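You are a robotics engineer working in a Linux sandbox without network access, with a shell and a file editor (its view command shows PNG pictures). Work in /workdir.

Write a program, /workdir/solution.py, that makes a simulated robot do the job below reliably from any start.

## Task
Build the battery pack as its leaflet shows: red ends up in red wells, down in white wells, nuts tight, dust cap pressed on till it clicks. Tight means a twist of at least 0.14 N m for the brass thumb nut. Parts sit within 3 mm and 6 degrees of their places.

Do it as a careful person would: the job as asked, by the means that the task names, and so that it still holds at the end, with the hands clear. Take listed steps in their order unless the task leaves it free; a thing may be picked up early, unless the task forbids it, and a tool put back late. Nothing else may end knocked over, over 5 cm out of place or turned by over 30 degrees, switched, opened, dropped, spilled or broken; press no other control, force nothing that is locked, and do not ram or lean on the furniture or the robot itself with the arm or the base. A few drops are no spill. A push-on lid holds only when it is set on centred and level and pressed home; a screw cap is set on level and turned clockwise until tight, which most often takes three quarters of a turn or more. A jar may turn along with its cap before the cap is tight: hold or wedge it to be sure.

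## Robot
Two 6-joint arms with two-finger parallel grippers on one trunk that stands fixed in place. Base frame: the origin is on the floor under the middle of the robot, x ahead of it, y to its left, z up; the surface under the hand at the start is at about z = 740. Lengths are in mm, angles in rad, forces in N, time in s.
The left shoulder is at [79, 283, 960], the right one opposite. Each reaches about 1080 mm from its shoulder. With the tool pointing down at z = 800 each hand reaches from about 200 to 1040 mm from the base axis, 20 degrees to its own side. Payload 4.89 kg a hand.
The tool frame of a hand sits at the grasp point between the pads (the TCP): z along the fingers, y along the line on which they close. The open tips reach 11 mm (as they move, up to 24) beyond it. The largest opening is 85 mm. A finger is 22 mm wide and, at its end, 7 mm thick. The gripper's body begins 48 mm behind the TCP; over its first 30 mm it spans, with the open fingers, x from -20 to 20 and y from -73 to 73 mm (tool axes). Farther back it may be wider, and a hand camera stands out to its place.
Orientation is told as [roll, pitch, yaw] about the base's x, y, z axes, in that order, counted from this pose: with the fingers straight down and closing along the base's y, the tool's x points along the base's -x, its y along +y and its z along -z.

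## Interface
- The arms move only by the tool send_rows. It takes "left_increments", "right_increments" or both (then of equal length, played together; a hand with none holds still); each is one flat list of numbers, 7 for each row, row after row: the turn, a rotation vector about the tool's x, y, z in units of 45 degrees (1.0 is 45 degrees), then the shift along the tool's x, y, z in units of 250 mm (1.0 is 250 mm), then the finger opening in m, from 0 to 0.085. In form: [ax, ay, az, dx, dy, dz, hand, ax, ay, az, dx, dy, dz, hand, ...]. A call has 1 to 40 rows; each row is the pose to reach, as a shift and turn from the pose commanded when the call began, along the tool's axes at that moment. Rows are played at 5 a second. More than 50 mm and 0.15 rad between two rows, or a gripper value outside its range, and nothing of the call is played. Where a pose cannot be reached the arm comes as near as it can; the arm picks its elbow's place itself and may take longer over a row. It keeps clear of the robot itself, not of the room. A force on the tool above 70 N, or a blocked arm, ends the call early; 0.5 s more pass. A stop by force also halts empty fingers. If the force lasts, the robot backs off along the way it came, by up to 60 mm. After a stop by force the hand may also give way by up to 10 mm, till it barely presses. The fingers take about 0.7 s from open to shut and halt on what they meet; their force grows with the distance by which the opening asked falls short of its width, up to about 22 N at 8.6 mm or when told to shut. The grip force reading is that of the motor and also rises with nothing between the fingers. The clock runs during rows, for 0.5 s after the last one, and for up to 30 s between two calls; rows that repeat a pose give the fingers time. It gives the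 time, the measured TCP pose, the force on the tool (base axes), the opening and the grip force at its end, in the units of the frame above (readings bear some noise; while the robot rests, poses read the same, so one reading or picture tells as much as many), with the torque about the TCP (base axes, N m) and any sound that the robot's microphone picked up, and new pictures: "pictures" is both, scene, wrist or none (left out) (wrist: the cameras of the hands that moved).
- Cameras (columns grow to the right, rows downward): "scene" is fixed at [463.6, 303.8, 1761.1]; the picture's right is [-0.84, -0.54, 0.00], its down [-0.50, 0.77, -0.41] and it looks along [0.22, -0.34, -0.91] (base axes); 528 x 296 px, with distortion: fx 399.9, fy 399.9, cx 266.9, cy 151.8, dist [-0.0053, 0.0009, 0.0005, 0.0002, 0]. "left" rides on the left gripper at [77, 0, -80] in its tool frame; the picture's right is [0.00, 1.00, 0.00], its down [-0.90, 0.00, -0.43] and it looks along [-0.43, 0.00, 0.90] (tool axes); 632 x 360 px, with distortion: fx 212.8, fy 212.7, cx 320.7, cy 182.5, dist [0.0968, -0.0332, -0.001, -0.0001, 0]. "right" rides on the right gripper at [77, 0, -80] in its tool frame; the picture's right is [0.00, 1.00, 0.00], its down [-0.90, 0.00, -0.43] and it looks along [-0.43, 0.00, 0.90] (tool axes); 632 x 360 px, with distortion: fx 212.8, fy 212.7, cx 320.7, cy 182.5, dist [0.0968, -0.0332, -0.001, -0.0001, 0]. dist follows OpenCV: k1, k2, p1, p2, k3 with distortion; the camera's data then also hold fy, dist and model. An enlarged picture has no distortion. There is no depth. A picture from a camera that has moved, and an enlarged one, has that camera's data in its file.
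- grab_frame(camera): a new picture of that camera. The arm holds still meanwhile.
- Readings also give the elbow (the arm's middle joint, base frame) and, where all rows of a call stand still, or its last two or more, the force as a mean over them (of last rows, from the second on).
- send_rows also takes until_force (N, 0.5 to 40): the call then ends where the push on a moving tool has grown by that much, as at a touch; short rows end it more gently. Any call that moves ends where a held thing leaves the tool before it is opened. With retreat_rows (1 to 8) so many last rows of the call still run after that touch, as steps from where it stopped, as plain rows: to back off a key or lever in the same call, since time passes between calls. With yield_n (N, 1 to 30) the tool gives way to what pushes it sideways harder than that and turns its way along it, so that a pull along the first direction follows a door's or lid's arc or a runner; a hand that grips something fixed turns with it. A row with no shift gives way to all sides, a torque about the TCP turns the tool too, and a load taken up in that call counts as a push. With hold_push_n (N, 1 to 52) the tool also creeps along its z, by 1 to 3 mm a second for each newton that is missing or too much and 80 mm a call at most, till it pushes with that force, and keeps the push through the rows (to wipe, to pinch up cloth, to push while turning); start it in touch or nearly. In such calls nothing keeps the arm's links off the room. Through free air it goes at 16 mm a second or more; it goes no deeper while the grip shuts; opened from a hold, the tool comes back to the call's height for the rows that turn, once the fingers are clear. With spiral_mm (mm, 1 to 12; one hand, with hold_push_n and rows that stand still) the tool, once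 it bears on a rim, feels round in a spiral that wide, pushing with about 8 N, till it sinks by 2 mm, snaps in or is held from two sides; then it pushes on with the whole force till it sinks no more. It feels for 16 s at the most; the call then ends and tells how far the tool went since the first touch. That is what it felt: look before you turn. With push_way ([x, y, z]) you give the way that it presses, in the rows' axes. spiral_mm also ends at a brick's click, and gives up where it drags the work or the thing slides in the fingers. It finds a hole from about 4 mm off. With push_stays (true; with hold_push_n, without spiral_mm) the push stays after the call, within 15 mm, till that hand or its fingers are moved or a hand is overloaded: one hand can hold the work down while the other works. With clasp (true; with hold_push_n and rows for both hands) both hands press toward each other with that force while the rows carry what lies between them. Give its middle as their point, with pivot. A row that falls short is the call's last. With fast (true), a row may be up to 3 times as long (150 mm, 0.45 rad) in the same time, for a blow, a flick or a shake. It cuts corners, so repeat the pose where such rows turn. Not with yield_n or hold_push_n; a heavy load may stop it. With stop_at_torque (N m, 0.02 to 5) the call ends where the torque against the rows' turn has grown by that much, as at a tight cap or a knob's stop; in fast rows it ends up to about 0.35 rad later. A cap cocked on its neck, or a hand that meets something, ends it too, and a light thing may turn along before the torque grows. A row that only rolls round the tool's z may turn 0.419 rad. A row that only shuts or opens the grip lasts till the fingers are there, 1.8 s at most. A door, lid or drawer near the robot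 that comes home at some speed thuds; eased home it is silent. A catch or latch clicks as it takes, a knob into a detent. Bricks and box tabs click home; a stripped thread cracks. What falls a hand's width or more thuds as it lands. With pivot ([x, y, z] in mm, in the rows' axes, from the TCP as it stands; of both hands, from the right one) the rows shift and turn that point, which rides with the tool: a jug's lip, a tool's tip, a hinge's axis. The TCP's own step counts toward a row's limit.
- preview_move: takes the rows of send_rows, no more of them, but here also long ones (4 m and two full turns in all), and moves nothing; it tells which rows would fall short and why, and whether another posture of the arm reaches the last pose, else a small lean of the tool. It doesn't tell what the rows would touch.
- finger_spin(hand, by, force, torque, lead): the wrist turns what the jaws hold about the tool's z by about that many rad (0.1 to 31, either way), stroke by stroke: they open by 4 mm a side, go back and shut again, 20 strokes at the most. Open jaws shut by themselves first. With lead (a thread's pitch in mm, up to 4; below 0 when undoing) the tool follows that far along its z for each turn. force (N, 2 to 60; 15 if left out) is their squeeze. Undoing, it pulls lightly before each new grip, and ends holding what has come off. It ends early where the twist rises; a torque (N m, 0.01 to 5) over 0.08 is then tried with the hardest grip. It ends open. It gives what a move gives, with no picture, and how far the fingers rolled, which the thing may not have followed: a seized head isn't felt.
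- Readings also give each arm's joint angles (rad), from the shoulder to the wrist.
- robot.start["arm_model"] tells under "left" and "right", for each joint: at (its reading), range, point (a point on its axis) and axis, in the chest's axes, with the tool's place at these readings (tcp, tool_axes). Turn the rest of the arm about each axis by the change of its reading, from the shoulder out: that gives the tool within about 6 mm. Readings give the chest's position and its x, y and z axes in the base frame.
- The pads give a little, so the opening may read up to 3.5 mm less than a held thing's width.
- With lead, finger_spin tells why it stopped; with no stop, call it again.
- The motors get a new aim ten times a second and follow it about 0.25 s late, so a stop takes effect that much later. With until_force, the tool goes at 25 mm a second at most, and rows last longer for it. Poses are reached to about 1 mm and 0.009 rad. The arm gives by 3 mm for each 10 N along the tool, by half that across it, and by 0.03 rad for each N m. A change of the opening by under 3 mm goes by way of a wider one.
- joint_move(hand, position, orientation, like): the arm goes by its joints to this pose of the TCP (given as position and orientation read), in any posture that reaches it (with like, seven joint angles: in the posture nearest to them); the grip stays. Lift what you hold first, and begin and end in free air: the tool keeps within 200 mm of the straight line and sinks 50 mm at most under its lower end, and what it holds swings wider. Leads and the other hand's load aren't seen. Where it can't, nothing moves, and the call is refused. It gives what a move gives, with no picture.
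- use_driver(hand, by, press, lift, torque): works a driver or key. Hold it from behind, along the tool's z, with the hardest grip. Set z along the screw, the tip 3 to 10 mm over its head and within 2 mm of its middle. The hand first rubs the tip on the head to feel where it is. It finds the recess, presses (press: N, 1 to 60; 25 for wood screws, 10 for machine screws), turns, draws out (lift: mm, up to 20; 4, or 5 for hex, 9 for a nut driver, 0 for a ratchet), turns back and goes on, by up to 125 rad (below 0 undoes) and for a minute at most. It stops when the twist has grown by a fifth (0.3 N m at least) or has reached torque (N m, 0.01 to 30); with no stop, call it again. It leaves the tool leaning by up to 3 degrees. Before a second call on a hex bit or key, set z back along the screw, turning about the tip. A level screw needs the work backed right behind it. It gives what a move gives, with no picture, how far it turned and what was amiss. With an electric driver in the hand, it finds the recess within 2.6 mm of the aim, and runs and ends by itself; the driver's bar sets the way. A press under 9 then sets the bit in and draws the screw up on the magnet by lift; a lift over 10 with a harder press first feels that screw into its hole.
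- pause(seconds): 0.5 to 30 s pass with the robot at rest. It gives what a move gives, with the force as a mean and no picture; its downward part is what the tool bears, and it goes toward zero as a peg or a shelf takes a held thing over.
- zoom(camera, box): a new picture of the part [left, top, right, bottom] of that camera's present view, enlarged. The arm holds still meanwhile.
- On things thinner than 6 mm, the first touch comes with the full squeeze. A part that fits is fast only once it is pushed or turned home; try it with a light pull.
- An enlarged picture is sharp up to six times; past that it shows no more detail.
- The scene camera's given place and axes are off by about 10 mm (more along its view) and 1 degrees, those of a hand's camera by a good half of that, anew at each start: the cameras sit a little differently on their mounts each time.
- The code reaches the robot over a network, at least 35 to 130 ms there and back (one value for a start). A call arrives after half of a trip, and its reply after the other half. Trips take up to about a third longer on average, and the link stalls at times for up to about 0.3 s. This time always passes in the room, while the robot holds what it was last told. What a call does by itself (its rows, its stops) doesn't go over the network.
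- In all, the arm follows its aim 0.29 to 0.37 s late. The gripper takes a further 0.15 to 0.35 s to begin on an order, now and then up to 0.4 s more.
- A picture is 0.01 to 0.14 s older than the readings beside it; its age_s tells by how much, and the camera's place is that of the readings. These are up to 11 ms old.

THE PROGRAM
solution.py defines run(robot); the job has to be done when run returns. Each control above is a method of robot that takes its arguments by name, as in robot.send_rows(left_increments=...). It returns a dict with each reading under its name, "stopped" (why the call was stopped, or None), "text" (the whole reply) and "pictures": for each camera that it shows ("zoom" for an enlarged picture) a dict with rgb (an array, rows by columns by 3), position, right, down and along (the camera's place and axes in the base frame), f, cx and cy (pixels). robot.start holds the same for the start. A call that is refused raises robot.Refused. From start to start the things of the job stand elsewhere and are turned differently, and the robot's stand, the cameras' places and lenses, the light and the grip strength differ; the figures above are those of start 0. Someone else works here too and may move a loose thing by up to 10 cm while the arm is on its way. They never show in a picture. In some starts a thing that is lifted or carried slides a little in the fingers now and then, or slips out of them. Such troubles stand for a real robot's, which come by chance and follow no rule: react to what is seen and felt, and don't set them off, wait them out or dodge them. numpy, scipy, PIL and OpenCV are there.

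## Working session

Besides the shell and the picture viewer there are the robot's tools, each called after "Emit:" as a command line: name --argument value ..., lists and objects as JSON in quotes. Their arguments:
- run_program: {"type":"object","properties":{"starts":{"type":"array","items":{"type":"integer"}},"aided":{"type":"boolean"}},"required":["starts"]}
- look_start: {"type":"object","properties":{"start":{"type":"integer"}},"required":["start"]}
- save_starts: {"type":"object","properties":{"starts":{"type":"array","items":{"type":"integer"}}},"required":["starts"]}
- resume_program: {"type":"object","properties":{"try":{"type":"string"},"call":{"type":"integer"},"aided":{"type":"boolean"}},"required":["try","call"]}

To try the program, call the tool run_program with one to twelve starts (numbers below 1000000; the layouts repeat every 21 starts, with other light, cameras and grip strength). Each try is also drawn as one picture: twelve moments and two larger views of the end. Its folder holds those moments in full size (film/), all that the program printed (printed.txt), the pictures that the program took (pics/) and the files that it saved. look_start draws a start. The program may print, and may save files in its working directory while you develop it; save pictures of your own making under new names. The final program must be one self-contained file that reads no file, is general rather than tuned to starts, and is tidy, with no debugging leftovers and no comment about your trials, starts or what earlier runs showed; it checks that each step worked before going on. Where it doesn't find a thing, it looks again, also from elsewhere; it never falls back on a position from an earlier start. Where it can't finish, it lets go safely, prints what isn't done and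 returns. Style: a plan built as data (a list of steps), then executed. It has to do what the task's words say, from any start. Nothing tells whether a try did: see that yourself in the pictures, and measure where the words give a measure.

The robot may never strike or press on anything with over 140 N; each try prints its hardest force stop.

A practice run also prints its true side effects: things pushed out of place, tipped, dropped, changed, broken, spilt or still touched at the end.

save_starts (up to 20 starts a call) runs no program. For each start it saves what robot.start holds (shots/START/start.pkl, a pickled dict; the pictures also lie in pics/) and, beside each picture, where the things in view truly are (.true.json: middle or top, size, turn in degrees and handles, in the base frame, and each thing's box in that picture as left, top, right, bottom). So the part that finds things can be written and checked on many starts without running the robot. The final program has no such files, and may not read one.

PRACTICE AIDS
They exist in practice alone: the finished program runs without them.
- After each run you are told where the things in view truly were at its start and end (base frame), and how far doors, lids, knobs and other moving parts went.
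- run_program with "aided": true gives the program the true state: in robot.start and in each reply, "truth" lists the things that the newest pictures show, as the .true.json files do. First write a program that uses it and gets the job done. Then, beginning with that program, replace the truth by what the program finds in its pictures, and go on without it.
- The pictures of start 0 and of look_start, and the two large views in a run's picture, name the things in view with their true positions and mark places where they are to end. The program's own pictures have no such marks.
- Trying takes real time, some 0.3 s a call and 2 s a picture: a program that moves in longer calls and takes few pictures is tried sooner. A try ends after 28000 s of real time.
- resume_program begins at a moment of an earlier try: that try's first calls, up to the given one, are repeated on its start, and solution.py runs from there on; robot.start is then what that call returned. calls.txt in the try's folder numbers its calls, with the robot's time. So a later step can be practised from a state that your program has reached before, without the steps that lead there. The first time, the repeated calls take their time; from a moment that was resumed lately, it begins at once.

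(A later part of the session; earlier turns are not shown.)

```bash
cd /workdir; ls; ls src; wc -l src/*; cat mk.py
```

```text
dev
mk.py
mont.py
pics
runs
shots
solution.py
src
src_009
src_011
src_013
src_015
src_018
src_020
src_021
start0
v
a_shapes.py
b_vision.py
c_hands.py
d_bench.py
e_skills.py
f_plan.py
  380 src/a_shapes.py
  597 src/b_vision.py
  184 src/c_hands.py
  365 src/d_bench.py
  499 src/e_skills.py
  118 src/f_plan.py
 2143 total
"""mk.py [hook] [extra...] [resume=RUN:step_text] [stop=step_text]"""
import glob,sys,re,pickle,zlib,base64
text=''.join(open(f).read() for f in sorted(glob.glob('/workdir/src/[a-z]_*.py')))
if len(sys.argv)==1:
    import ast
    lines=text.split('\n')
    for n in ast.walk(ast.parse(text)):
        if isinstance(n,ast.Expr) and isinstance(n.value,ast.Call) and getattr(n.value.func,'id','')=='note':
            for i in range(n.lineno-1,n.end_lineno): lines[i]=None
    text='\n'.join(l for l in lines if l is not None)
for extra in sys.argv[1:]:
    if extra.startswith('resume='):
        run,step=extra[7:].split(':')
        raw=open(glob.glob(f'/workdir/runs/{run}/state_{step}.pkl')[0],'rb').read()
        text+=f'\nSTATE = {base64.b64encode(zlib.compress(raw))!r}\n'
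        print('resume at call',pickle.loads(raw)['call'])
    elif extra.startswith('stop='): text+=f'\nSTOP_AT = {extra[5:].replace("_"," ")!r}\n'
    else: text+=open(f'/workdir/dev/{extra}.py').read()
open('/workdir/solution.py','w').write(text)
compile(text,'solution.py','exec')
print(len(text.splitlines()),'lines')
```

```bash
cd /workdir; python3 mk.py; awk 'length>100' solution.py | wc -l; python3 -m pyflakes solution.py 2>&1 | head; sed -n 1,380p solution.py
```

```text
2124 lines
0
python3.13: No module named pyflakes
"""Builds the battery pack that the leaflet shows.

The hand cameras survey the table and calibrate themselves on the pack case. Every part is then
found by its colours, measured by fitting its outline to an enlarged picture, measured again in
the fingers, set in its place with a force-guarded move and checked there.
Lengths are in mm, angles in rad, forces in N; poses are 4 x 4 matrices.
"""
import itertools
from dataclasses import dataclass, field, replace
from functools import cached_property, lru_cache

import cv2
import numpy as np
from scipy import fft
from scipy.optimize import least_squares
from scipy.spatial import ConvexHull
from scipy.spatial.transform import Rotation

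TABLE = 740.0


class Trouble(Exception):
    """An attempt did not work; the step may be tried again."""


class Dropped(Trouble):
    """A part has slipped out of the fingers."""

    def __init__(self, shape, frame):
        super().__init__(f'the {shape.name} slipped out of the fingers')
        self.shape, self.frame = shape, frame


SETBACKS = (Trouble, ValueError, cv2.error)     # the latter two: pictures that cannot be worked out


# ---------------------------------------------------------------- poses

def pose(position=(0, 0, 0), turn=(0, 0, 0)):
    result = np.eye(4)
    result[:3, :3] = cv2.Rodrigues(np.array(turn, float))[0]
    result[:3, 3] = position
    return result


def shift(x=0.0, y=0.0, z=0.0):
    return pose((x, y, z))


def spin(angle):
    return pose(turn=(0, 0, angle))


def inverse(frame):
    return np.linalg.inv(frame)


def carry(frame, points):
    return np.asarray(points, float) @ frame[:3, :3].T + frame[:3, 3]


def carry_all(frames, points):
    """For each of many poses, a row of the carried points."""
    return points @ frames[:, :3, :3].transpose(0, 2, 1) + frames[:, None, :3, 3]


def turn_of(frame):
    return Rotation.from_matrix(frame[:3, :3]).as_rotvec()


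def heading(frame):
    return np.arctan2(frame[1, 0], frame[0, 0])


def tilt(frame):
    return np.arccos(np.clip(frame[2, 2], -1, 1))


def wrap(angle, period=2 * np.pi):
    return (angle + period / 2) % period - period / 2


def nearest_turn(frame, like, period):
    """The pose, turned about its own z by whole periods (0: freely) to be most like the other."""
    angle = heading(inverse(frame) @ like)
    return frame @ spin(angle - wrap(angle, period) if period else angle)


def apart(a, b):
    """The level distance between two poses."""
    return np.linalg.norm(a[:2, 3] - b[:2, 3])


DOWN = pose(turn=(0, np.pi, 0))


def tool_pose(position, yaw=0.0, lean=0.0):
    """Fingers down, turned by yaw, their tips leaning away from the hand camera by lean."""
    return shift(*position) @ spin(yaw) @ pose(turn=(0, -lean, 0)) @ DOWN


def yaw_of(tool):
    return np.arctan2(-tool[0, 1], tool[1, 1])


# ---------------------------------------------------------------- shapes

@dataclass(frozen=True)
class Prism:
    """An upright prism on a rounded rectangle. One that is not solid is a hole or a marking."""
    hx: float
    hy: float
    corner: float
    z0: float
    z1: float
    colour: str = ''
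    x: float = 0.0
    y: float = 0.0
    solid: bool = True

    def distance(self, points):
        """The signed distance from the prism's wall, seen from above."""
        dx = np.abs(points[..., 0] - self.x) - self.hx + self.corner
        dy = np.abs(points[..., 1] - self.y) - self.hy + self.corner
        return (np.hypot(np.maximum(dx, 0), np.maximum(dy, 0))
                + np.minimum(np.maximum(dx, dy), 0) - self.corner)

    @cached_property
    def contour(self):
        arcs = []
        for k, (sx, sy) in enumerate([(1, 1), (-1, 1), (-1, -1), (1, -1)]):
            angle = (k + np.linspace(0, 1, 25)) * np.pi / 2
            arcs.append(np.c_[self.x + sx * (self.hx - self.corner) + self.corner * np.cos(angle),
                              self.y + sy * (self.hy - self.corner) + self.corner * np.sin(angle)])
        return np.vstack(arcs + [arcs[0][:1]])

    @property
    def area(self):
        return cv2.contourArea(np.float32(self.contour))

    def outline(self, z, spacing):
        """Evenly spaced points round the prism at height z, and their tangents."""
        run = np.r_[0, np.cumsum(np.linalg.norm(np.diff(self.contour, axis=0), axis=1) + 1e-9)]
        count = max(16, int(run[-1] / spacing))
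        where = (np.arange(count) + 0.5) * run[-1] / count

        def at(s):
            return np.c_[np.interp(s, run, self.contour[:, 0]),
                         np.interp(s, run, self.contour[:, 1]), np.full(count, float(z))]
        tangents = at(where + 0.2) - at(where - 0.2)
        return at(where), tangents / np.linalg.norm(tangents, axis=1)[:, None]

    def flanks(self, eye, spacing):
        """The two upright lines in which the prism's wall ends for an eye at this point."""
        rays = self.contour - eye[:2]
        ahead = np.array([self.x, self.y]) - eye[:2]
        angles = np.arctan2(rays @ [-ahead[1], ahead[0]], rays @ ahead)
        heights = np.arange(self.z0 + spacing, self.z1 - spacing / 2, spacing)
        points = np.array([[*self.contour[k], z] for k in (angles.argmin(), angles.argmax())
                           for z in heights]).reshape(-1, 3)
        return points, np.tile([0.0, 0.0, 1.0], (len(points), 1))

    def grown(self, by):
        return replace(self, hx=self.hx + by, hy=self.hy + by, corner=max(self.corner + by, 0.1))

    def moved(self, x, y, z):
        return replace(self, x=self.x + x, y=self.y + y, z0=self.z0 + z, z1=self.z1 + z)

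    def hides(self, points, eye, margin):
        """Which of the points lie behind the prism, grown by margin, for an eye at this point."""
        rays = eye - points
        rise = np.where(np.abs(rays[:, 2]) < 1e-6, 1e-6, rays[:, 2])
        ends = np.sort([(self.z0 - margin - points[:, 2]) / rise,
                        (self.z1 + margin - points[:, 2]) / rise], axis=0).clip(0, 1)
        level = rays[:, :2]
        square = (level ** 2).sum(1) + 1e-9
        nearest = (([self.x, self.y] - points[:, :2]) * level).sum(1) / square
        span = np.hypot(self.hx, self.hy) / np.sqrt(square)
        along = np.clip(nearest + np.linspace(-1, 1, 13)[:, None] * span, *ends)
        inside = self.distance(points[:, :2] + along[..., None] * level) < margin
        return inside.any(0) & (ends[1] > ends[0])


def rod(radius, z0, z1, colour='', x=0.0, y=0.0):
    return Prism(radius, radius, radius, z0, z1, colour, x, y)


def mark(hx, hy, corner, z, colour='', x=0.0, y=0.0):
    return Prism(hx, hy, corner, z, z, colour, x, y, solid=False)


def spot(radius, z, colour='', x=0.0, y=0.0):
    return mark(radius, radius, radius, z, colour, x, y)


@dataclass(frozen=True, eq=False)
class Shape:
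    """A part, with its origin in the middle of its foot; later prisms paint over earlier ones."""
    name: str
    prisms: tuple
    levels: tuple = ()          # heights at which its colours are looked for
    period: float = np.pi       # turn after which it looks the same; 0 for a round part
    spacing: float = 1.0        # between the points of its edges

    @cached_property
    def solids(self):
        return [p for p in self.prisms if p.solid]

    @cached_property
    def height(self):
        return max(p.z1 for p in self.prisms)

    @cached_property
    def radius(self):
        return max(np.linalg.norm(p.contour, axis=1).max() for p in self.prisms)

    def outlines(self, end):
        found = []
        for prism in self.prisms if end == 'z1' else self.solids:
            z = getattr(prism, end)
            points, tangents = prism.outline(z, self.spacing)
            free = np.ones(len(points), bool)
            for other in self.solids:
                if prism.solid and other is not prism and other.z0 <= z <= other.z1:
                    free &= other.distance(points) > -0.05
            found.append((points[free], tangents[free]))
        return found

    @cached_property
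    def rims(self):
        return self.outlines('z1')

    @cached_property
    def feet(self):
        return self.outlines('z0')

    def edges(self, eye, feet=False):
        """Points and tangents of the edges that the shape shows to an eye in its own frame."""
        lines = self.rims + (self.feet if feet else [])
        lines += [p.flanks(eye, self.spacing) for p in self.solids
                  if p.z1 - p.z0 > 10 and p.distance(eye) > 5]
        points, tangents = (np.vstack(column) for column in zip(*lines))
        seen = np.ones(len(points), bool)
        for prism in self.solids:
            seen &= ~prism.hides(points, eye, -0.2)
        return points[seen], tangents[seen]

    def paint(self, points):
        """The colours at these points of its own frame."""
        colours = np.full(points.shape[:-1], '', object)
        for prism in self.prisms:
            level = (points[..., 2] > prism.z0 - 0.01) & (points[..., 2] < prism.z1 + 0.01)
            colours[level & (prism.distance(points) < 0)] = prism.colour
        return colours

    @cached_property
    def skin(self):
        """Points all round the shape's walls."""
        return np.vstack([p.outline(z, 4)[0] for p in self.solids
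                          for z in np.linspace(p.z0, p.z1, 2 + int((p.z1 - p.z0) / 20))])

    @cached_property
    def surface(self):
        """Some points on its coloured faces: their places, their colours, and normals as long as
        the areas that they stand for."""
        rings = []
        for prism in self.solids:
            levels = np.linspace(prism.z0 + 1, prism.z1 - 1, 2 + int((prism.z1 - prism.z0) / 12))
            for z in levels:
                points, tangents = prism.grown(-0.1).outline(z, 3)
                area = 3 * (prism.z1 - prism.z0) / len(levels)
                rings.append((points, np.cross(tangents, (0, 0, area))))
            for inset, (z, up) in itertools.product((1.5, 3), ((prism.z0, -1), (prism.z1, 1))):
                covered = sum(p.area for p in self.solids if z == (p.z0 if up > 0 else p.z1))
                points = prism.grown(-inset).outline(z, 3)[0]
                area = max(prism.area - covered, 1) / 2 / len(points)
                rings.append((points, np.tile([0, 0, up * area], (len(points), 1))))
        points, normals = (np.vstack(column) for column in zip(*rings))
        colours = self.paint(points)
        outside = points + 0.5 * normals / np.linalg.norm(normals, axis=1)[:, None]
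        showing = np.flatnonzero((colours != '') & (self.paint(outside) == ''))
        some = np.random.default_rng(0).permutation(showing)[:200]
        return points[some], colours[some], normals[some]

    @cached_property
    def flip(self):
        """The half turn that stands its main body on its head."""
        return shift(z=self.solids[0].z0 + self.solids[0].z1) @ pose(turn=(np.pi, 0, 0))

    @cached_property
    def upending(self):
        """The half turn that makes its top its foot."""
        return pose((0, 0, self.height), (np.pi, 0, 0))

    def middle(self, frame):
        """A level frame in the middle of the shape."""
        return pose(carry(frame, (0, 0, self.height / 2)))

    def beside(self, frame, points):
        """How far these points are from the shape at this pose, seen from above."""
        sides = ConvexHull(carry(frame, self.skin)[:, :2]).equations.astype(np.float32)
        return (np.float32(points[..., :2]) @ sides[:, :2].T + sides[:, 2]).max(-1)

    def distance(self, points):
        """How far these points of its own frame are from the shape or the space under it."""
        return np.min([np.maximum(p.distance(points), points[..., 2] - p.z1)
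                       for p in self.solids], axis=0)


WELLS = [(x, y) for y in (18.0, -18.0) for x in (0.0, 25.0, -25.0)]
STUDS = (48.0, -48.0)
HOLDER_FLOOR, PLATE_TOP, LEAFLET_SLOPE, LEAFLET_TOP = 5.0, 8.0, 2.2, 285.0
DECK, WELL_FLOOR, SLOT_FLOOR, STUD_TOP = 20.0, 5.0, 5.0, 107.0
THREAD_TOP, PITCH = 95.5, 0.8


def plate(hx, hy, colour):
    """A flat part with an ear for each stud."""
    return (Prism(hx, hy, 8, 0, 8, colour), Prism(58, 11, 9, 0, 8, colour),
            *(spot(3, 8, '', x) for x in STUDS))


CASE = Shape('pack case', (
    Prism(59, 33, 8, 0, DECK, 'dark'), mark(26.55, 4.05, 0.1, DECK, 'dark'),
    *(spot(r, DECK, 'well', x, y) for x, y in WELLS for r in (12.15, 10.8)),
    *(rod(2.47, DECK, STUD_TOP - 2, '', x) for x in STUDS)), (DECK,), spacing=2.0)
CELL_RED_UP = Shape('cell', (rod(10.47, 1, 61, 'purple'), rod(10.47, 61, 69.2, 'red'),
                             spot(3.85, 70.4), spot(9.6, 1, 'white')), (25, 50, 69), 0)
CELL_RED_DOWN = Shape('cell', (rod(10.5, 1, 68.7, 'purple'), spot(9.6, 70, 'white')),
                      (25, 50, 70), 0)
BOARD = Shape('monitor board', (Prism(26, 3.5, 0.7, 0, 64, 'green'),), (18, 64), spacing=1.5)
SLEEVE = Shape('sleeve', (rod(6.5, 0, 32, 'white'), spot(2.85, 32, 'hole')), (32,), 0, 0.7)
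LYING_SLEEVE = Shape('sleeve', (Prism(16, 6.5, 1, 0, 13, 'white'),), (8,))
GRID = Shape('cell grid', (*plate(40, 32.5, 'orange'), mark(27.1, 4.4, 0.1, 8),
                           *(spot(11.5, 8, '', x, y) for x, y in WELLS)), (8,), spacing=2.0)
CONTACTS = Shape('contact board', (*plate(38, 29, 'blue'),
                                   *(mark(5, 23, 0.1, 8, '', x) for x in (-25, 0, 25))),
                 (8,), spacing=1.5)
LID = Shape('lid', (*plate(38, 29, 'dark'), Prism(8, 4.5, 2, 8, 17, 'yellow'),
                    *(spot(1.75, 17, 'yellow', x) for x in (-3.6, 3.6))), (8,), spacing=1.5)
NUT = Shape('thumb nut', (rod(10.65, 3.3, 12, 'yellow'), rod(7.5, 0, 3.3, 'yellow'),
                          spot(2.73, 12), spot(3.4, 0, 'yellow')), (12,), 0, 0.8)
CAP = Shape('dust cap', (Prism(11.5, 8, 3, 0, 14, 'red'), mark(8.3, 4.8, 0.1, 0, 'red')),
            (5, 13), spacing=0.8)
CELLS = (CELL_RED_UP, CELL_RED_DOWN)
PLATES = (GRID, CONTACTS, LID)
SMALL_PARTS = (SLEEVE, NUT, CAP)        # these may stand on a plate or on the peg stand
UPSIDE_DOWN = {CELL_RED_UP: CELL_RED_DOWN, CELL_RED_DOWN: CELL_RED_UP, SLEEVE: SLEEVE, GRID: GRID}
BOARD_HOLDER = Prism(42, 24, 4, 0, 18)
GOLD_CONTACTS = Prism(20, 3.5, 0.1, 3, 11, 'yellow')        # at the board's foot


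def stacked(plates):
    """The case and these (plate, seat) pairs as one shape."""
    prisms = [prism.moved(*seat[:3, 3]) for shape, seat in plates for prism in shape.prisms]
    top = max([DECK] + [seat[2, 3] + shape.levels[0] for shape, seat in plates])
    return replace(CASE, prisms=(*CASE.prisms, *prisms), levels=(top,))


def tip_reach(gap):
    """How far the finger tips stand beyond the TCP at this opening."""
    return np.sqrt(56.8 ** 2 - (gap / 2 - 5.4) ** 2) - 32.3


@lru_cache
def gripper(gap):
    """The fingers, their links, the body and the camera of a hand, in its tool frame."""
    tip, y = tip_reach(gap), gap / 2
    prisms = [rod(39, -200, -88), Prism(20, 72, 3, -90, tip - 72),
              Prism(10, 21, 1, -125, -83, x=-48)]
    for side in (1, -1):
        prisms += [Prism(11, 3.5, 1, tip - 38, tip, y=side * (y + 3.5)),
                   Prism(7.5, 3.5, 1, tip - 38, tip - 6, y=side * (y + 10)),
                   Prism(14, 10, 1, tip - 48, tip - 37, y=side * (y + 10)),
                   Prism(18, 22, 1, tip - 72, tip - 46, y=side * (0.8 * y + 24))]
    return Shape('hand', tuple(prisms), spacing=7.0)


CAMERA_BODY = Prism(28, 15, 2, -115, -72, x=68)
CAMERA_CORNERS = [(96, 15, -72), (96, -15, -72)]
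```

```bash
cd /workdir; cat src/b_vision.py
```

```text
# ---------------------------------------------------------------- pictures

MAT_TINT = np.array([0.80, 1.0, 0.85], np.float32)


class Camera:
    """What is learnt about a hand camera: the error of its mount and how it sees the green mat."""

    def __init__(self, picture):
        self.focal, self.centre = picture['f'], np.array([picture['cx'], picture['cy']])
        self.size = np.array(picture['rgb'].shape[1::-1])
        self.error = np.eye(4)
        self.mat = MAT_TINT * 140
        self.offsets = []           # where the pictures tell that it sits, in the tool frame
        self.told = None            # their mean

    def box_round(self, points):
        """The part of the camera's picture that holds these points of the tool frame."""
        local = carry(inverse(self.mount), points)
        rays = (local[:, :2] / np.maximum(local[:, 2:], 1)).clip(-1.5, 1.5)
        square = (rays ** 2).sum(1, keepdims=True).clip(0, 1.5)
        pixels = self.focal * rays * (1 + 0.097 * square - 0.033 * square ** 2) + self.centre
        low, high = pixels.min(0), pixels.max(0)
        size = self.size * np.clip(((high - low) / self.size).max(), 1 / 6, 1)
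        corner = ((low + high - size) / 2).clip(0, self.size - size)
        return [*corner, *(corner + size)]

    def learn_tint(self, views):
        pixels = np.vstack([view.rgb[::4, ::4].reshape(-1, 3) for view in views])
        hue, sat, value = cv2.cvtColor(pixels[None] / np.float32(255), cv2.COLOR_RGB2HSV)[0].T
        mat = (hue > 70) & (hue < 180) & (sat > 0.08) & (sat < 0.45) & (value > 0.2)
        if mat.sum() > 500:
            self.mat = np.median(pixels[mat], axis=0).astype(np.float32)
        for view in views:
            view.__dict__.pop('colours', None)

    def learn_place(self, offset):
        if len(self.offsets) < 12:
            self.offsets.append(offset)
            rest = [inverse(offset) @ other for other in self.offsets]
            self.told = offset @ pose(np.mean([r[:3, 3] for r in rest], axis=0),
                                      np.mean([turn_of(r) for r in rest], axis=0))

    @property
    def mount(self):
        """The camera's pose in the tool frame."""
        return self.told @ self.error


def camera_pose(picture):
    axes = np.array([picture['right'], picture['down'], picture['along']], float).T
    return pose(picture['position'], Rotation.from_matrix(axes).as_rotvec())


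class View:
    """An enlarged picture of a hand camera, with the fingers that stand in it."""

    def __init__(self, picture, camera, tool, gap):
        self.rgb = np.ascontiguousarray(picture['rgb'])
        self.focal = picture['f']
        self.centre = np.array([picture['cx'], picture['cy']])
        self.told = camera_pose(picture)
        self.camera = camera
        self.fingers = gripper(gap)
        camera.learn_place(inverse(tool) @ self.told)

    @property
    def frame(self):
        return self.told @ self.camera.error

    @property
    def tool(self):
        return self.frame @ inverse(self.camera.mount)

    def project(self, points, frame=np.eye(4)):
        """The pixels of points that are given in this frame."""
        local = carry(inverse(self.frame) @ frame, points)
        return self.focal * local[..., :2] / np.maximum(local[..., 2:], 1) + self.centre

    def inside(self, pixels, border=4):
        size = np.array(self.rgb.shape[1::-1])
        return ((pixels > border) & (pixels < size - 1 - border)).all(-1)

    def unhidden(self, points, frame, others=()):
        """Which points of this frame no finger and none of the other (shape, pose) pairs hide."""
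        seen = self.inside(self.project(points, frame))
        for shape, place in [(self.fingers, self.tool), *others]:
            local = carry(inverse(place) @ frame, points)
            eye = (inverse(place) @ self.frame)[:3, 3]
            for prism in shape.solids:
                seen &= ~prism.hides(local, eye, 0.6)
        return seen

    @cached_property
    def smooth(self):
        return cv2.GaussianBlur(np.sqrt(self.rgb / np.float32(255)), (0, 0), 0.8)

    @cached_property
    def colours(self):
        """Masks of the colours that matter, judged against the look of the mat."""
        rgb = cv2.GaussianBlur(self.rgb, (0, 0), 0.6) * (MAT_TINT / self.camera.mat)
        hue, sat, value = cv2.split(cv2.cvtColor(rgb.astype(np.float32), cv2.COLOR_RGB2HSV))
        greenish = (hue > 95) & (hue < 175)
        bluish = (hue > 190) & (hue < 236)
        masks = {
            'red': ((hue > 335) | (hue < 12)) & (sat > 0.25) & (value > 0.35),
            'orange': (hue >= 12) & (hue < 36) & (sat > 0.33) & (value > 0.5),
            'yellow': (hue < 70) & (((hue >= 34) & (sat > 0.33) & (value > 0.3))
                                    | ((hue > 44) & (sat > 0.17) & (value > 1.4))),
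            'green': greenish & (sat > 0.29),
            'blue': bluish & (sat > 0.25) & (sat + value / 2 > 1.03) & (value > 0.6),
            'purple': (hue >= 238) & (hue < 335) & (sat > np.where(hue > 255, 0.07, 0.18)),
            'white': (sat < 0.15) & (value > 0.95),
            'pale': (sat < 0.25) & (value > 0.8),
            'dark': (value < 0.9) & ((sat < 0.1) | (~greenish & (sat < 0.2)) | (value < 0.25)),
            'mat': greenish & (sat > 0.11) & (sat < 0.38) & (value > 0.3)}
        masks['floor'] = masks['mat'] | (bluish & (sat > 0.17) & (value > 0.3) & ~masks['blue'])
        masks['well'] = masks['red'] | masks['white']
        masks['hole'] = self.holes(rgb.min(2))
        return {name: mask.astype(np.uint8) * 255 for name, mask in masks.items()}

    @property
    def scale(self):
        """Pixels to the mm, on the table."""
        return self.focal / (self.frame[2, 3] - TABLE)

    def holes(self, light):
        """Where a small dark spot has white all round it."""
        size = int(9 * self.scale) | 1
        slant = np.eye(int(0.7 * size) | 1)
        lines = [np.ones((size, 1)), np.ones((1, size)), slant, slant[::-1]]
        filled = np.min([cv2.morphologyEx(light, cv2.MORPH_CLOSE, np.uint8(k)) for k in lines], 0)
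        return cv2.dilate(np.uint8((filled > 1) & (light < 0.8 * filled)), None)

    def draw(self, mask, prism, frame, value):
        corners = [[*xy, z] for xy in prism.contour[::6] for z in (prism.z0, prism.z1)]
        hull = cv2.convexHull(self.project(corners, frame).clip(-9e3, 9e3).astype(np.int32))
        cv2.fillConvexPoly(mask, hull, value)

    @cached_property
    def open_pixels(self):
        """A mask of where no finger stands in the picture."""
        mask = np.full(self.rgb.shape[:2], 255, np.uint8)
        for prism in self.fingers.solids[3:]:
            self.draw(mask, prism, self.tool, 0)
        return cv2.erode(mask, np.ones((9, 9), np.uint8))

    def wide_patches(self, mask, width):
        """The parts of a mask that are at least this wide on the table, small gaps aside."""
        def grow(region, by):
            return cv2.distanceTransform(np.uint8(~region), cv2.DIST_L2, 5) <= by * self.scale

        closed = ~grow(~grow(mask > 0, width / 4), width / 4)
        return grow(~grow(~closed, width / 2), 0.7 * width)

    def share(self, colour, points, frame):
        """How many of these points show this colour, as a share of those in the picture."""
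        pixels = self.project(points, frame)
        u, v = np.round(pixels[self.inside(pixels)]).astype(int).T
        return self.colours[colour][v, u].mean() / 255 if len(u) else 0.0

    def cell_at(self, frame):
        """Which way up the cell stands that has its foot at this pose."""
        red = self.share('red', spot(7, 70).outline(70, 1.0)[0], frame)
        return CELL_RED_UP if red > 0.5 else CELL_RED_DOWN


# ---------------------------------------------------------------- fitting outlines

@dataclass
class Fit:
    pose: np.ndarray
    support: float      # share of the expected edge points at which the pictures show an edge
    count: int          # of expected edge points
    matches: list


def expected_edges(view, shape, frame, others, feet):
    """The edge points that a view should show of a shape, their pixels and their normals there."""
    points, tangents = shape.edges((inverse(frame) @ view.frame)[:3, 3], feet)
    seen = view.unhidden(points, frame, others)
    points, tangents = points[seen], tangents[seen]
    pixels = view.project(points, frame)
    along = view.project(points + 0.1 * tangents, frame) - pixels
    along /= np.linalg.norm(along, axis=1)[:, None] + 1e-9
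    return points, pixels, np.c_[along[:, 1], -along[:, 0]]


def nearest_edges(view, pixels, normals, reach):
    """How far along each normal the picture's edge lies, and whether there is one."""
    steps = np.arange(-np.ceil(reach) - 1, np.ceil(reach) + 1.1, 0.5)
    profile = 0
    for aside in (-1.5, 0, 1.5):
        at = (pixels[:, None] + steps[:, None] * normals[:, None]
              + aside * (normals[:, ::-1] * [1, -1])[:, None]).astype(np.float32)
        profile += cv2.remap(view.smooth, at, None, cv2.INTER_LINEAR,
                             borderMode=cv2.BORDER_REPLICATE) / 3
    slope = np.linalg.norm(profile[:, 2:] - profile[:, :-2], axis=2)
    before, here, after, steps = slope[:, :-2], slope[:, 1:-1], slope[:, 2:], steps[2:-2]
    peaks = here * (here >= before) * (here >= after)
    best = np.argmax(np.sqrt(peaks) * np.exp(-(steps / reach) ** 2), axis=1)
    a, b, c, peak = (values[np.arange(len(best)), best] for values in (before, here, after, peaks))
    offset = steps[best] + 0.25 * np.clip((a - c) / np.minimum(a - 2 * b + c, -1e-9), -2, 2)
    return offset, peak > 0.012


class Outline:
    """The edges that a view should show of a shape, to judge poses some steps from this one."""

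    def __init__(self, view, shape, frame, others, feet, step):
        points, _, normals = expected_edges(view, shape, frame, others, feet)
        pick = np.linspace(0, len(points) - 1, min(len(points), 220)).astype(int)
        self.view, self.points, normals = view, points[pick], normals[pick].astype(np.float32)
        blur = max(0.8, 0.3 * step * view.focal / np.linalg.norm(frame[:3, 3] - view.frame[:3, 3]))
        image = cv2.GaussianBlur(view.smooth, (0, 0), blur)
        du, dv = (cv2.Sobel(image, cv2.CV_32F, *order) * blur / 8 for order in ((1, 0), (0, 1)))
        self.tensor = np.dstack([(du * du).sum(2), 2 * (du * dv).sum(2), (dv * dv).sum(2)])
        self.weights = np.c_[normals[:, 0] ** 2, normals[:, 0] * normals[:, 1], normals[:, 1] ** 2]
        self.rarity = 1 / (0.1 * len(pick) + ((normals @ normals.T) ** 2).sum(1))

    def scores(self, frames):
        """For each pose, how much of the outline meets edges; rare directions count more."""
        if len(self.points) < 12:
            return np.zeros(len(frames))
        at = self.view.project(carry_all(frames, self.points)).astype(np.float32)
        across = (cv2.remap(self.tensor, at, None, cv2.INTER_LINEAR) * self.weights).sum(2).clip(0)
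        return np.average(across / (across + 0.02 ** 2), axis=1, weights=self.rarity)


def search(views, shape, frame, spans, others=()):
    """The pose near frame at which the shape's edges meet most edges of the views.

    spans gives (half range, step) for some of the motions along and about the base's x, y and z.
    """
    finest = min(step for k, (_, step) in spans.items() if k < 3)
    outlines = [Outline(view, shape, frame, others, False, finest) for view in views]
    axes = [np.linspace(-spans[k][0], spans[k][0], 2 * round(spans[k][0] / spans[k][1]) + 1)
            if k in spans else [0.0] for k in range(6)]
    shifts = np.array([pose(by) for by in itertools.product(*axes[:3])])
    middle = shape.middle(frame)
    best, best_score = frame, 0
    for turn in itertools.product(*axes[3:]):
        frames = shifts @ (middle @ pose(turn=turn) @ inverse(middle) @ frame)
        scores = sum(outline.scores(frames) for outline in outlines)
        if scores.max() > best_score:
            best, best_score = frames[scores.argmax()], scores.max()
    return best


def refine(views, shape, frame, sigmas, others=(), feet=False, reach=1.2, axes=None):
    """Fits a shape's edges to the views; sigmas tell how free it is along and about the axes."""
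    sigmas, motion = np.array(sigmas, float), np.zeros(6)
    axes = shape.middle(frame) if axes is None else axes
    start = inverse(axes) @ frame
    own_turn = sigmas * np.r_[0, 0, 0, start[:3, 2]] * (0 if shape.period else 500)
    prior = np.eye(6) + np.outer(own_turn, own_turn)        # a round part does not turn
    matches, count, good = [], 0, 0

    def moved(by):
        return axes @ pose(by[:3], by[3:]) @ start

    def misfit(by):
        return np.concatenate([((view.project(points, moved(by)) - pixels) * normals).sum(1) / scale
                               for view, points, pixels, normals, scale in matches])

    for width in (reach, 0.6 * reach, 0.4, 0.35):
        matches, count = [], 0
        for view in views:
            points, pixels, normals = expected_edges(view, shape, moved(motion), others, feet)
            if len(points):
                scale = view.focal / np.linalg.norm(frame[:3, 3] - view.frame[:3, 3])
                offset, found = nearest_edges(view, pixels, normals, max(2.0, width * scale))
                pixels = pixels + offset[:, None] * normals
                matches.append((view, points[found], pixels[found], normals[found], scale))
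                count += len(points)
        if sum(len(match[1]) for match in matches) < 12:
            return Fit(frame, 0.0, count, [])
        for _ in range(4):
            errors = misfit(motion)
            slopes = np.array([misfit(motion + 0.01 * step) - errors
                               for step in np.diag(sigmas)]).T / 0.01
            weights = 1 / (1 + (3 * errors / width) ** 2) / 0.4 ** 2
            pull = slopes.T * weights @ errors + prior @ (motion / sigmas)
            motion -= sigmas * np.linalg.solve(slopes.T * weights @ slopes + prior, pull)
        limit = np.concatenate([np.full(len(points), max(0.3, 0.9 / scale))
                                for _, points, _, _, scale in matches])
        good = (np.abs(misfit(motion)) < limit).sum()
    return Fit(moved(motion), good / count, count, matches)


def best_of(fits):
    return max(fits, key=lambda fit: fit.support)


FIXED = 1e-4
ON_TABLE = (5, 5, FIXED, FIXED, FIXED, 0.2)
UNTURNED = (1, 1, FIXED, FIXED, FIXED, FIXED)
PLAY = (0.4, 0.4, FIXED, FIXED, FIXED, 0.005)
ON_SEAT = (FIXED, 1, 5, 0.02, FIXED, 0.02)
FREE = (10, 10, 10, 0.1, 0.1, 0.2)
TUMBLED = (3, 3, 3, 0.1, 0.1, 0.1)


def calibrate(views, guesses):
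    """Finds the error of a camera's mount from its views of the case, and the case's pose."""
    def free_fit(view, guess):
        return refine([view], CASE, refine([view], CASE, guess, FREE, reach=2.0).pose, FREE)

    def apply(values):
        camera.error = pose(values[:3], values[3:6])
        return pose((*values[6:8], TABLE), (0, 0, values[8]))
< truncated lines 314-330 >
...t, values, x_scale='jac', loss='cauchy', f_scale=softness).x
        case = apply(values)
        fits = [best_of([fit, free_fit(view, case)]) for view, fit in zip(views, fits)]
    if np.median(np.abs(misfit(values))) > 0.5:
        camera.error = before
        raise Trouble('the pictures of the case do not agree')
    return case


# ---------------------------------------------------------------- searching the table

class Chart:
    """Views laid over a level grid, to find parts by their colours and to tell where it is free."""

    def __init__(self, views, middle, half, step=2.0):
        self.views, self.step = views, step
        self.corner = np.array(middle, float) - half
        self.shape = tuple((np.ones(2) * half * 2 / step).astype(int))
        self.places = self.corner + step * np.moveaxis(np.indices(self.shape), 0, -1)
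        self.cache = {}

    def lay(self, view, mask, z):
        """A mask of a view as it falls on the level z over the table; rows run along x."""
        plane = np.array([[0, self.step, self.corner[0]], [self.step, 0, self.corner[1]],
                          [0, 0, TABLE + z], [0, 0, 1]])
        lens = np.vstack([np.c_[view.focal * np.eye(2), view.centre], (0, 0, 1)])
        mapping = lens @ (inverse(view.frame) @ plane)[:3]
        laid = cv2.warpPerspective(mask, mapping, self.shape[::-1],
                                   flags=cv2.INTER_LINEAR | cv2.WARP_INVERSE_MAP)
        rows, columns = np.ogrid[:self.shape[0], :self.shape[1]]
        ahead = mapping[2, 0] * columns + mapping[2, 1] * rows + mapping[2, 2] > 0
        return laid * ahead / np.float32(255)

    def share(self, colour, z):
        """For each place at this level, the share of the views that show the colour there."""
        if (colour, z) not in self.cache:
            votes = sum(self.lay(view, view.open_pixels & view.colours[colour] if colour
                                 else view.open_pixels, z) for view in self.views)
            self.cache[colour, z] = votes / np.maximum(self.share('', z), 1) if colour else votes
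        return self.cache[colour, z]

    def patches(self, colour, z, length):
        """Where the views agree on a colour, without the tape and other lines of this length."""
        share, line = self.share(colour, z), np.ones((int(length / self.step) | 1, 1), np.uint8)
        lines = np.maximum(*(cv2.morphologyEx(share, cv2.MORPH_OPEN, k) for k in (line, line.T)))
        return (share - lines) ** 1.5

    def share_round(self, colour, z, size):
        """For each place at this level, the share of a colour in a square of this size round it."""
        return cv2.blur(self.share(colour, z), (int(size / self.step) | 1,) * 2)

    def seen_through(self, colours, z):
        """Where, at this level, some view looks through to one of these colours."""
        found = np.zeros(self.shape, bool)
        for view in self.views:
            mask = np.bitwise_or.reduce([view.colours[colour] for colour in colours])
            mask = cv2.erode(mask & view.open_pixels, np.ones((3, 3), np.uint8))
            found |= self.lay(view, mask, z) > 0.6
        return found

    def points(self, z):
        return np.dstack([self.places, np.full(self.shape, TABLE + z)])

    def distances(self, frame):
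        return np.linalg.norm(self.places - frame[:2, 3], axis=2)

    def taken_from(self, other, values):
        """The values of another chart at this chart's places."""
        index = np.round((self.places - other.corner) / other.step).astype(int)
        return values[tuple(np.moveaxis(index.clip(0, np.array(other.shape) - 1), -1, 0))]

    def opened(self, mask, size):
        """The mask without what is narrower than size."""
        square = np.ones((int(size / self.step) | 1,) * 2, np.uint8)
        return cv2.morphologyEx(mask.astype(np.uint8), cv2.MORPH_OPEN, square) > 0

    def mat(self):
        """Where the green mat lies."""
        green = self.opened(self.share('mat', 0) > 0.5, 40).astype(np.uint8)
        outlines = cv2.findContours(green, cv2.RETR_EXTERNAL, cv2.CHAIN_APPROX_SIMPLE)[0]
        if not outlines:
            raise Trouble('the green mat is not in view')
        left, top, width, height = cv2.boundingRect(max(outlines, key=cv2.contourArea))
        green[:] = 0
        green[top:top + height, left:left + width] = 1
        return green > 0

    def relief(self):
        """How high things stand at each place, and where the leaning leaflets are."""
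        covered = ~self.opened(self.share('floor', 0) > 0.45, 24)
        leaflets = self.opened(covered, 170) & (self.places[..., 0] > 550)
        standing = self.opened(self.share('floor', 0) < 0.4, 28)
        standing |= ~self.seen_through(['floor', 'pale'], 0)
        heights = np.zeros(self.shape)
        for z in range(10, 120, 10):
            heights[standing] = z
            standing &= ~self.seen_through(['floor'] if z < 20 else ['floor', 'pale'], z)
        depth = np.zeros(self.shape[1])
        for row, leaning in zip(heights, leaflets):
            depth = (depth + self.step) * leaning
            row[leaning] = np.minimum(LEAFLET_SLOPE * depth, LEAFLET_TOP)[leaning]
        return heights, leaflets

    def find(self, shape, most, weights=1.0, foot=0.0):
        """The places that, so weighted, look most like the shape, best first, as (score, pose)."""
        half = int((shape.radius + 7) / self.step)
        axis = np.arange(half, -half - 1, -1) * self.step
        grid = np.dstack([*np.meshgrid(axis, axis, indexing='ij'), np.zeros((len(axis),) * 2)])
        up, too_long = np.array([0, 0, 1.0]), 3 * shape.radius + 45
        size = [fft.next_fast_len(length + 2 * half, True) for length in self.shape]
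        layers = {(colour, z): fft.rfft2(self.patches(colour, foot + z, too_long), size)
                  for z in shape.levels for colour in set(shape.paint(grid + z * up).flat) - {''}}
        best, best_yaw = np.full(self.shape, -1.0), np.zeros(self.shape)
        for yaw in np.arange(0, shape.period, min(0.2, 7 / shape.radius)) if shape.period else [0]:
            local = carry(spin(-yaw), grid)
            close, spectrum = shape.distance(local) < 7, 0
            for (colour, z), layer in layers.items():
                own = shape.paint(local + z * up) == colour
                kernel = own / own.sum() - (close & ~own) / (close & ~own).sum()
                spectrum = spectrum + layer * fft.rfft2(np.float32(kernel / len(layers)), size)
            score = fft.irfft2(spectrum, size)[half:, half:][:self.shape[0], :self.shape[1]]
            best_yaw[score > best] = yaw
            best = np.maximum(best, score)
        if shape is SLEEVE:         # as white as the tray and the holder
            best *= np.minimum(1, 1.5 * (1 - self.share_round('white', foot, 40)))
        if shape is LYING_SLEEVE:   # every white corner is a little like it
            best = best.clip(0) ** 4
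        best = np.where(weights, best * weights, -1)
        found = []
        for _ in range(most):
            at = np.unravel_index(best.argmax(), best.shape)
            found.append((best[at], pose((*self.places[at], TABLE + foot), (0, 0, best_yaw[at]))))
            best[self.distances(found[-1][1]) < max(shape.radius, 20)] = -1
        return found


# ---------------------------------------------------------------- parts that lie anyhow

class Evidence:
    """What some views tell of a part that is none of the known (shape, pose) pairs."""

    LOOKS = {'well': ['red', 'white'], '': ['white', 'dark']}

    def __init__(self, views, shape, known):
        self.views, self.shape, self.known = views, shape, known
        self.noise = np.random.default_rng(0).normal
        self.points, colours, self.normals = shape.surface
        names = sorted(set(colours), key=lambda name: name != shape.solids[0].colour)
        self.channels = np.array([names.index(colour) for colour in colours])
        self.weights = [np.dstack([self.weigh(view, name) for name in names]) for view in views]

    def weigh(self, view, colour):
        """For each pixel: 1 if it shows the colour, less if something else explains that."""
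        seen, explained = view.colours[colour], np.zeros(view.rgb.shape[:2], np.uint8)
        prisms = [(prism, frame) for shape, frame in self.known for prism in shape.prisms]
        for prism, frame in sorted(prisms, key=lambda pair: pair[0].z1 + pair[1][2, 3]):
            alike = colour in self.LOOKS.get(prism.colour, [prism.colour])
            view.draw(explained, prism.grown(2.0 * alike), frame, int(alike))
        if colour == 'white':
            explained |= view.wide_patches(seen, 21)
        weights = np.where(seen > 0, 1 - 0.75 * explained, -0.4) * (view.open_pixels > 0)
        return cv2.GaussianBlur(np.float32(weights), (0, 0), 1.0)

    def verdicts(self, points):
        """For each view: its weights at rows of points, by colour, and which points it holds."""
        for view, weights in zip(self.views, self.weights):
            pixels = view.project(points).astype(np.float32)
            found = cv2.remap(weights, pixels, None, cv2.INTER_LINEAR)
            yield view, np.atleast_3d(found), view.inside(pixels)

    def filling(self, frames):
        """For each pose, how much of the part's colours its outline would hold: about 1 at best."""
        points = carry_all(frames, self.points)
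        normals = self.normals @ frames[:, :3, :3].transpose(0, 2, 1)
        total = 0
        for view, weights, _ in self.verdicts(points):
            rays = view.frame[:3, 3] - points.mean(1)
            rays /= np.linalg.norm(rays, axis=1)[:, None]
            areas = (normals @ rays[..., None])[..., 0].clip(0)
            total += (areas * weights[:, np.arange(len(self.channels)), self.channels]).sum(1)
        return 4 * total / np.linalg.norm(self.normals, axis=1).sum() / len(self.views)

    def blobs(self, levels, step):
        """For these level grids of points, how much each looks like the part's middle."""
        size = 1 + self.shape.radius / 3 / step
        scores = []
        for level in levels:
            total, count = np.sum([(weights[..., 0].clip(0), held)
                                   for _, weights, held in self.verdicts(level)], axis=0)
            agreed = (total / np.maximum(count, 2)) ** 3
            fine, coarse = (cv2.GaussianBlur(agreed, (0, 0), blur) for blur in (size, 3 * size))
            scores.append(fine - coarse)
        return np.clip(scores, 0, None)

    def leads(self, middle, half, most, earlier):
        """The likeliest points over a piece of the table; what earlier views showed counts less."""
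        chart = Chart(self.views, middle, half, 3.0)
        levels = np.array([chart.points(z) for z in range(5, 125, 8)])
        scores = self.blobs(levels, chart.step)
        scores /= 1 + 6 * Evidence(earlier, self.shape, []).blobs(levels, chart.step)
        scores /= 1 + 3 * (((chart.places - middle) / half) ** 2).sum(2)
        found = []
        while len(found) < most and scores.max() > 0.003:
            found.append(levels[np.unravel_index(scores.argmax(), scores.shape)])
            scores[:, chart.distances(pose(found[-1])) < self.shape.radius + 30] = 0
        return found

    def evolve(self, score, places, turns, scales, tipping=0.2):
        """Breeds poses, given by their middles and turns, for the best score; returns that one."""
        centre, count = np.array([0, 0, self.shape.height / 2]), len(places)
        frames = np.tile(np.eye(4), (count, 1, 1))
        for scale in scales:
            places = self.noise(places, 5 * scale)
            jolts = scale * self.noise(0, (tipping, tipping, 0.2), (count, 3))
            turns = Rotation.from_rotvec(jolts) * turns
            frames[:, :3, :3] = turns.as_matrix()
            lowest = (frames[:, 2, :3] @ (self.points - centre).T).min(1)
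            places[:, 2] = np.maximum(places[:, 2], TABLE - lowest)
            frames[:, :3, 3] = places - frames[:, :3, :3] @ centre
            parents = np.resize(np.argsort(-score(frames))[:count // 15], count)
            places, turns = places[parents], turns[parents]
        return frames[parents[0]]

    def settle(self, lead, turn, tipping, count=900):
        """The pose, tipped about like turn, in which the shape best fills its colours."""
        turns = Rotation.from_rotvec(np.outer(np.linspace(0, 2 * np.pi, count), (0, 0, 1)))
        return self.evolve(self.filling, self.noise(lead, (9, 9, 15), (count, 3)),
                           turns * Rotation.from_rotvec(turn), np.geomspace(1.2, 0.2, 9), tipping)

    def sharpen(self, frame, others, count=450):
        """The fit near this pose in which the shape's edges meet those of the views."""
        def score(frames):
            edges = np.mean([outline.scores(frames) for outline in outlines], axis=0)
            return self.filling(frames) + 2 * edges

        for step, scales in ((2.5, (0.8, 0.6, 0.4, 0.3)), (1.0, (0.3, 0.2, 0.15, 0.1))):
            outlines = [Outline(view, self.shape, frame, others, True, step) for view in self.views]
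            frame = self.evolve(score, np.tile(self.shape.middle(frame)[:3, 3], (count, 1)),
                                Rotation.from_matrix(frame[:3, :3]), scales)
        return refine(self.views, self.shape, frame, TUMBLED, others, True)

    def merit(self, fit):
        most = len(self.views) * sum(len(points) for points, _ in self.shape.rims + self.shape.feet)
        return self.filling(fit.pose[None])[0] + 2.5 * (fit.support - 0.5) * fit.count / most

    def gold_at_foot(self, frame):
        """How well the board's contacts show where this pose has them; upright breaks a tie."""
        contacts = np.vstack([GOLD_CONTACTS.outline(z, 1)[0] for z in (4, 7, 10)])
        shown = sum(view.share(GOLD_CONTACTS.colour, contacts, frame) for view in self.views)
        return shown + 0.01 * frame[2, 2]

    def fit(self, lead):
        """The best fit of the part near this point, on whichever side it lies."""
        turns = [(0, 0, 0), (np.pi / 2, 0, 0),
                 (np.pi, 0, 0) if self.shape in CELLS else (0, np.pi / 2, 0)]
        near = [(shape, frame) for shape, frame in self.known
                if apart(frame, pose(lead)) < shape.radius + self.shape.radius + 70]
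        fits = [self.sharpen(self.settle(lead, turn, tipping), near)
                for turn in turns for tipping in (0, 0.2)]
        spans = {0: (9, 1.5), 1: (9, 1.5), 2: (10, 2)}
        upright = search(self.views, self.shape, pose((*lead[:2], TABLE + 10)), spans, near)
        fits.append(refine(self.views, self.shape, upright, TUMBLED, near, True))
        for flip in (np.eye(4), self.shape.flip) * 2:
            fits.append(self.sharpen(max(fits, key=self.merit).pose @ flip, near))
        best = max(fits, key=self.merit)
        if self.shape is BOARD:
            best.pose = max((best.pose, best.pose @ BOARD.flip), key=self.gold_at_foot)
        return best
```

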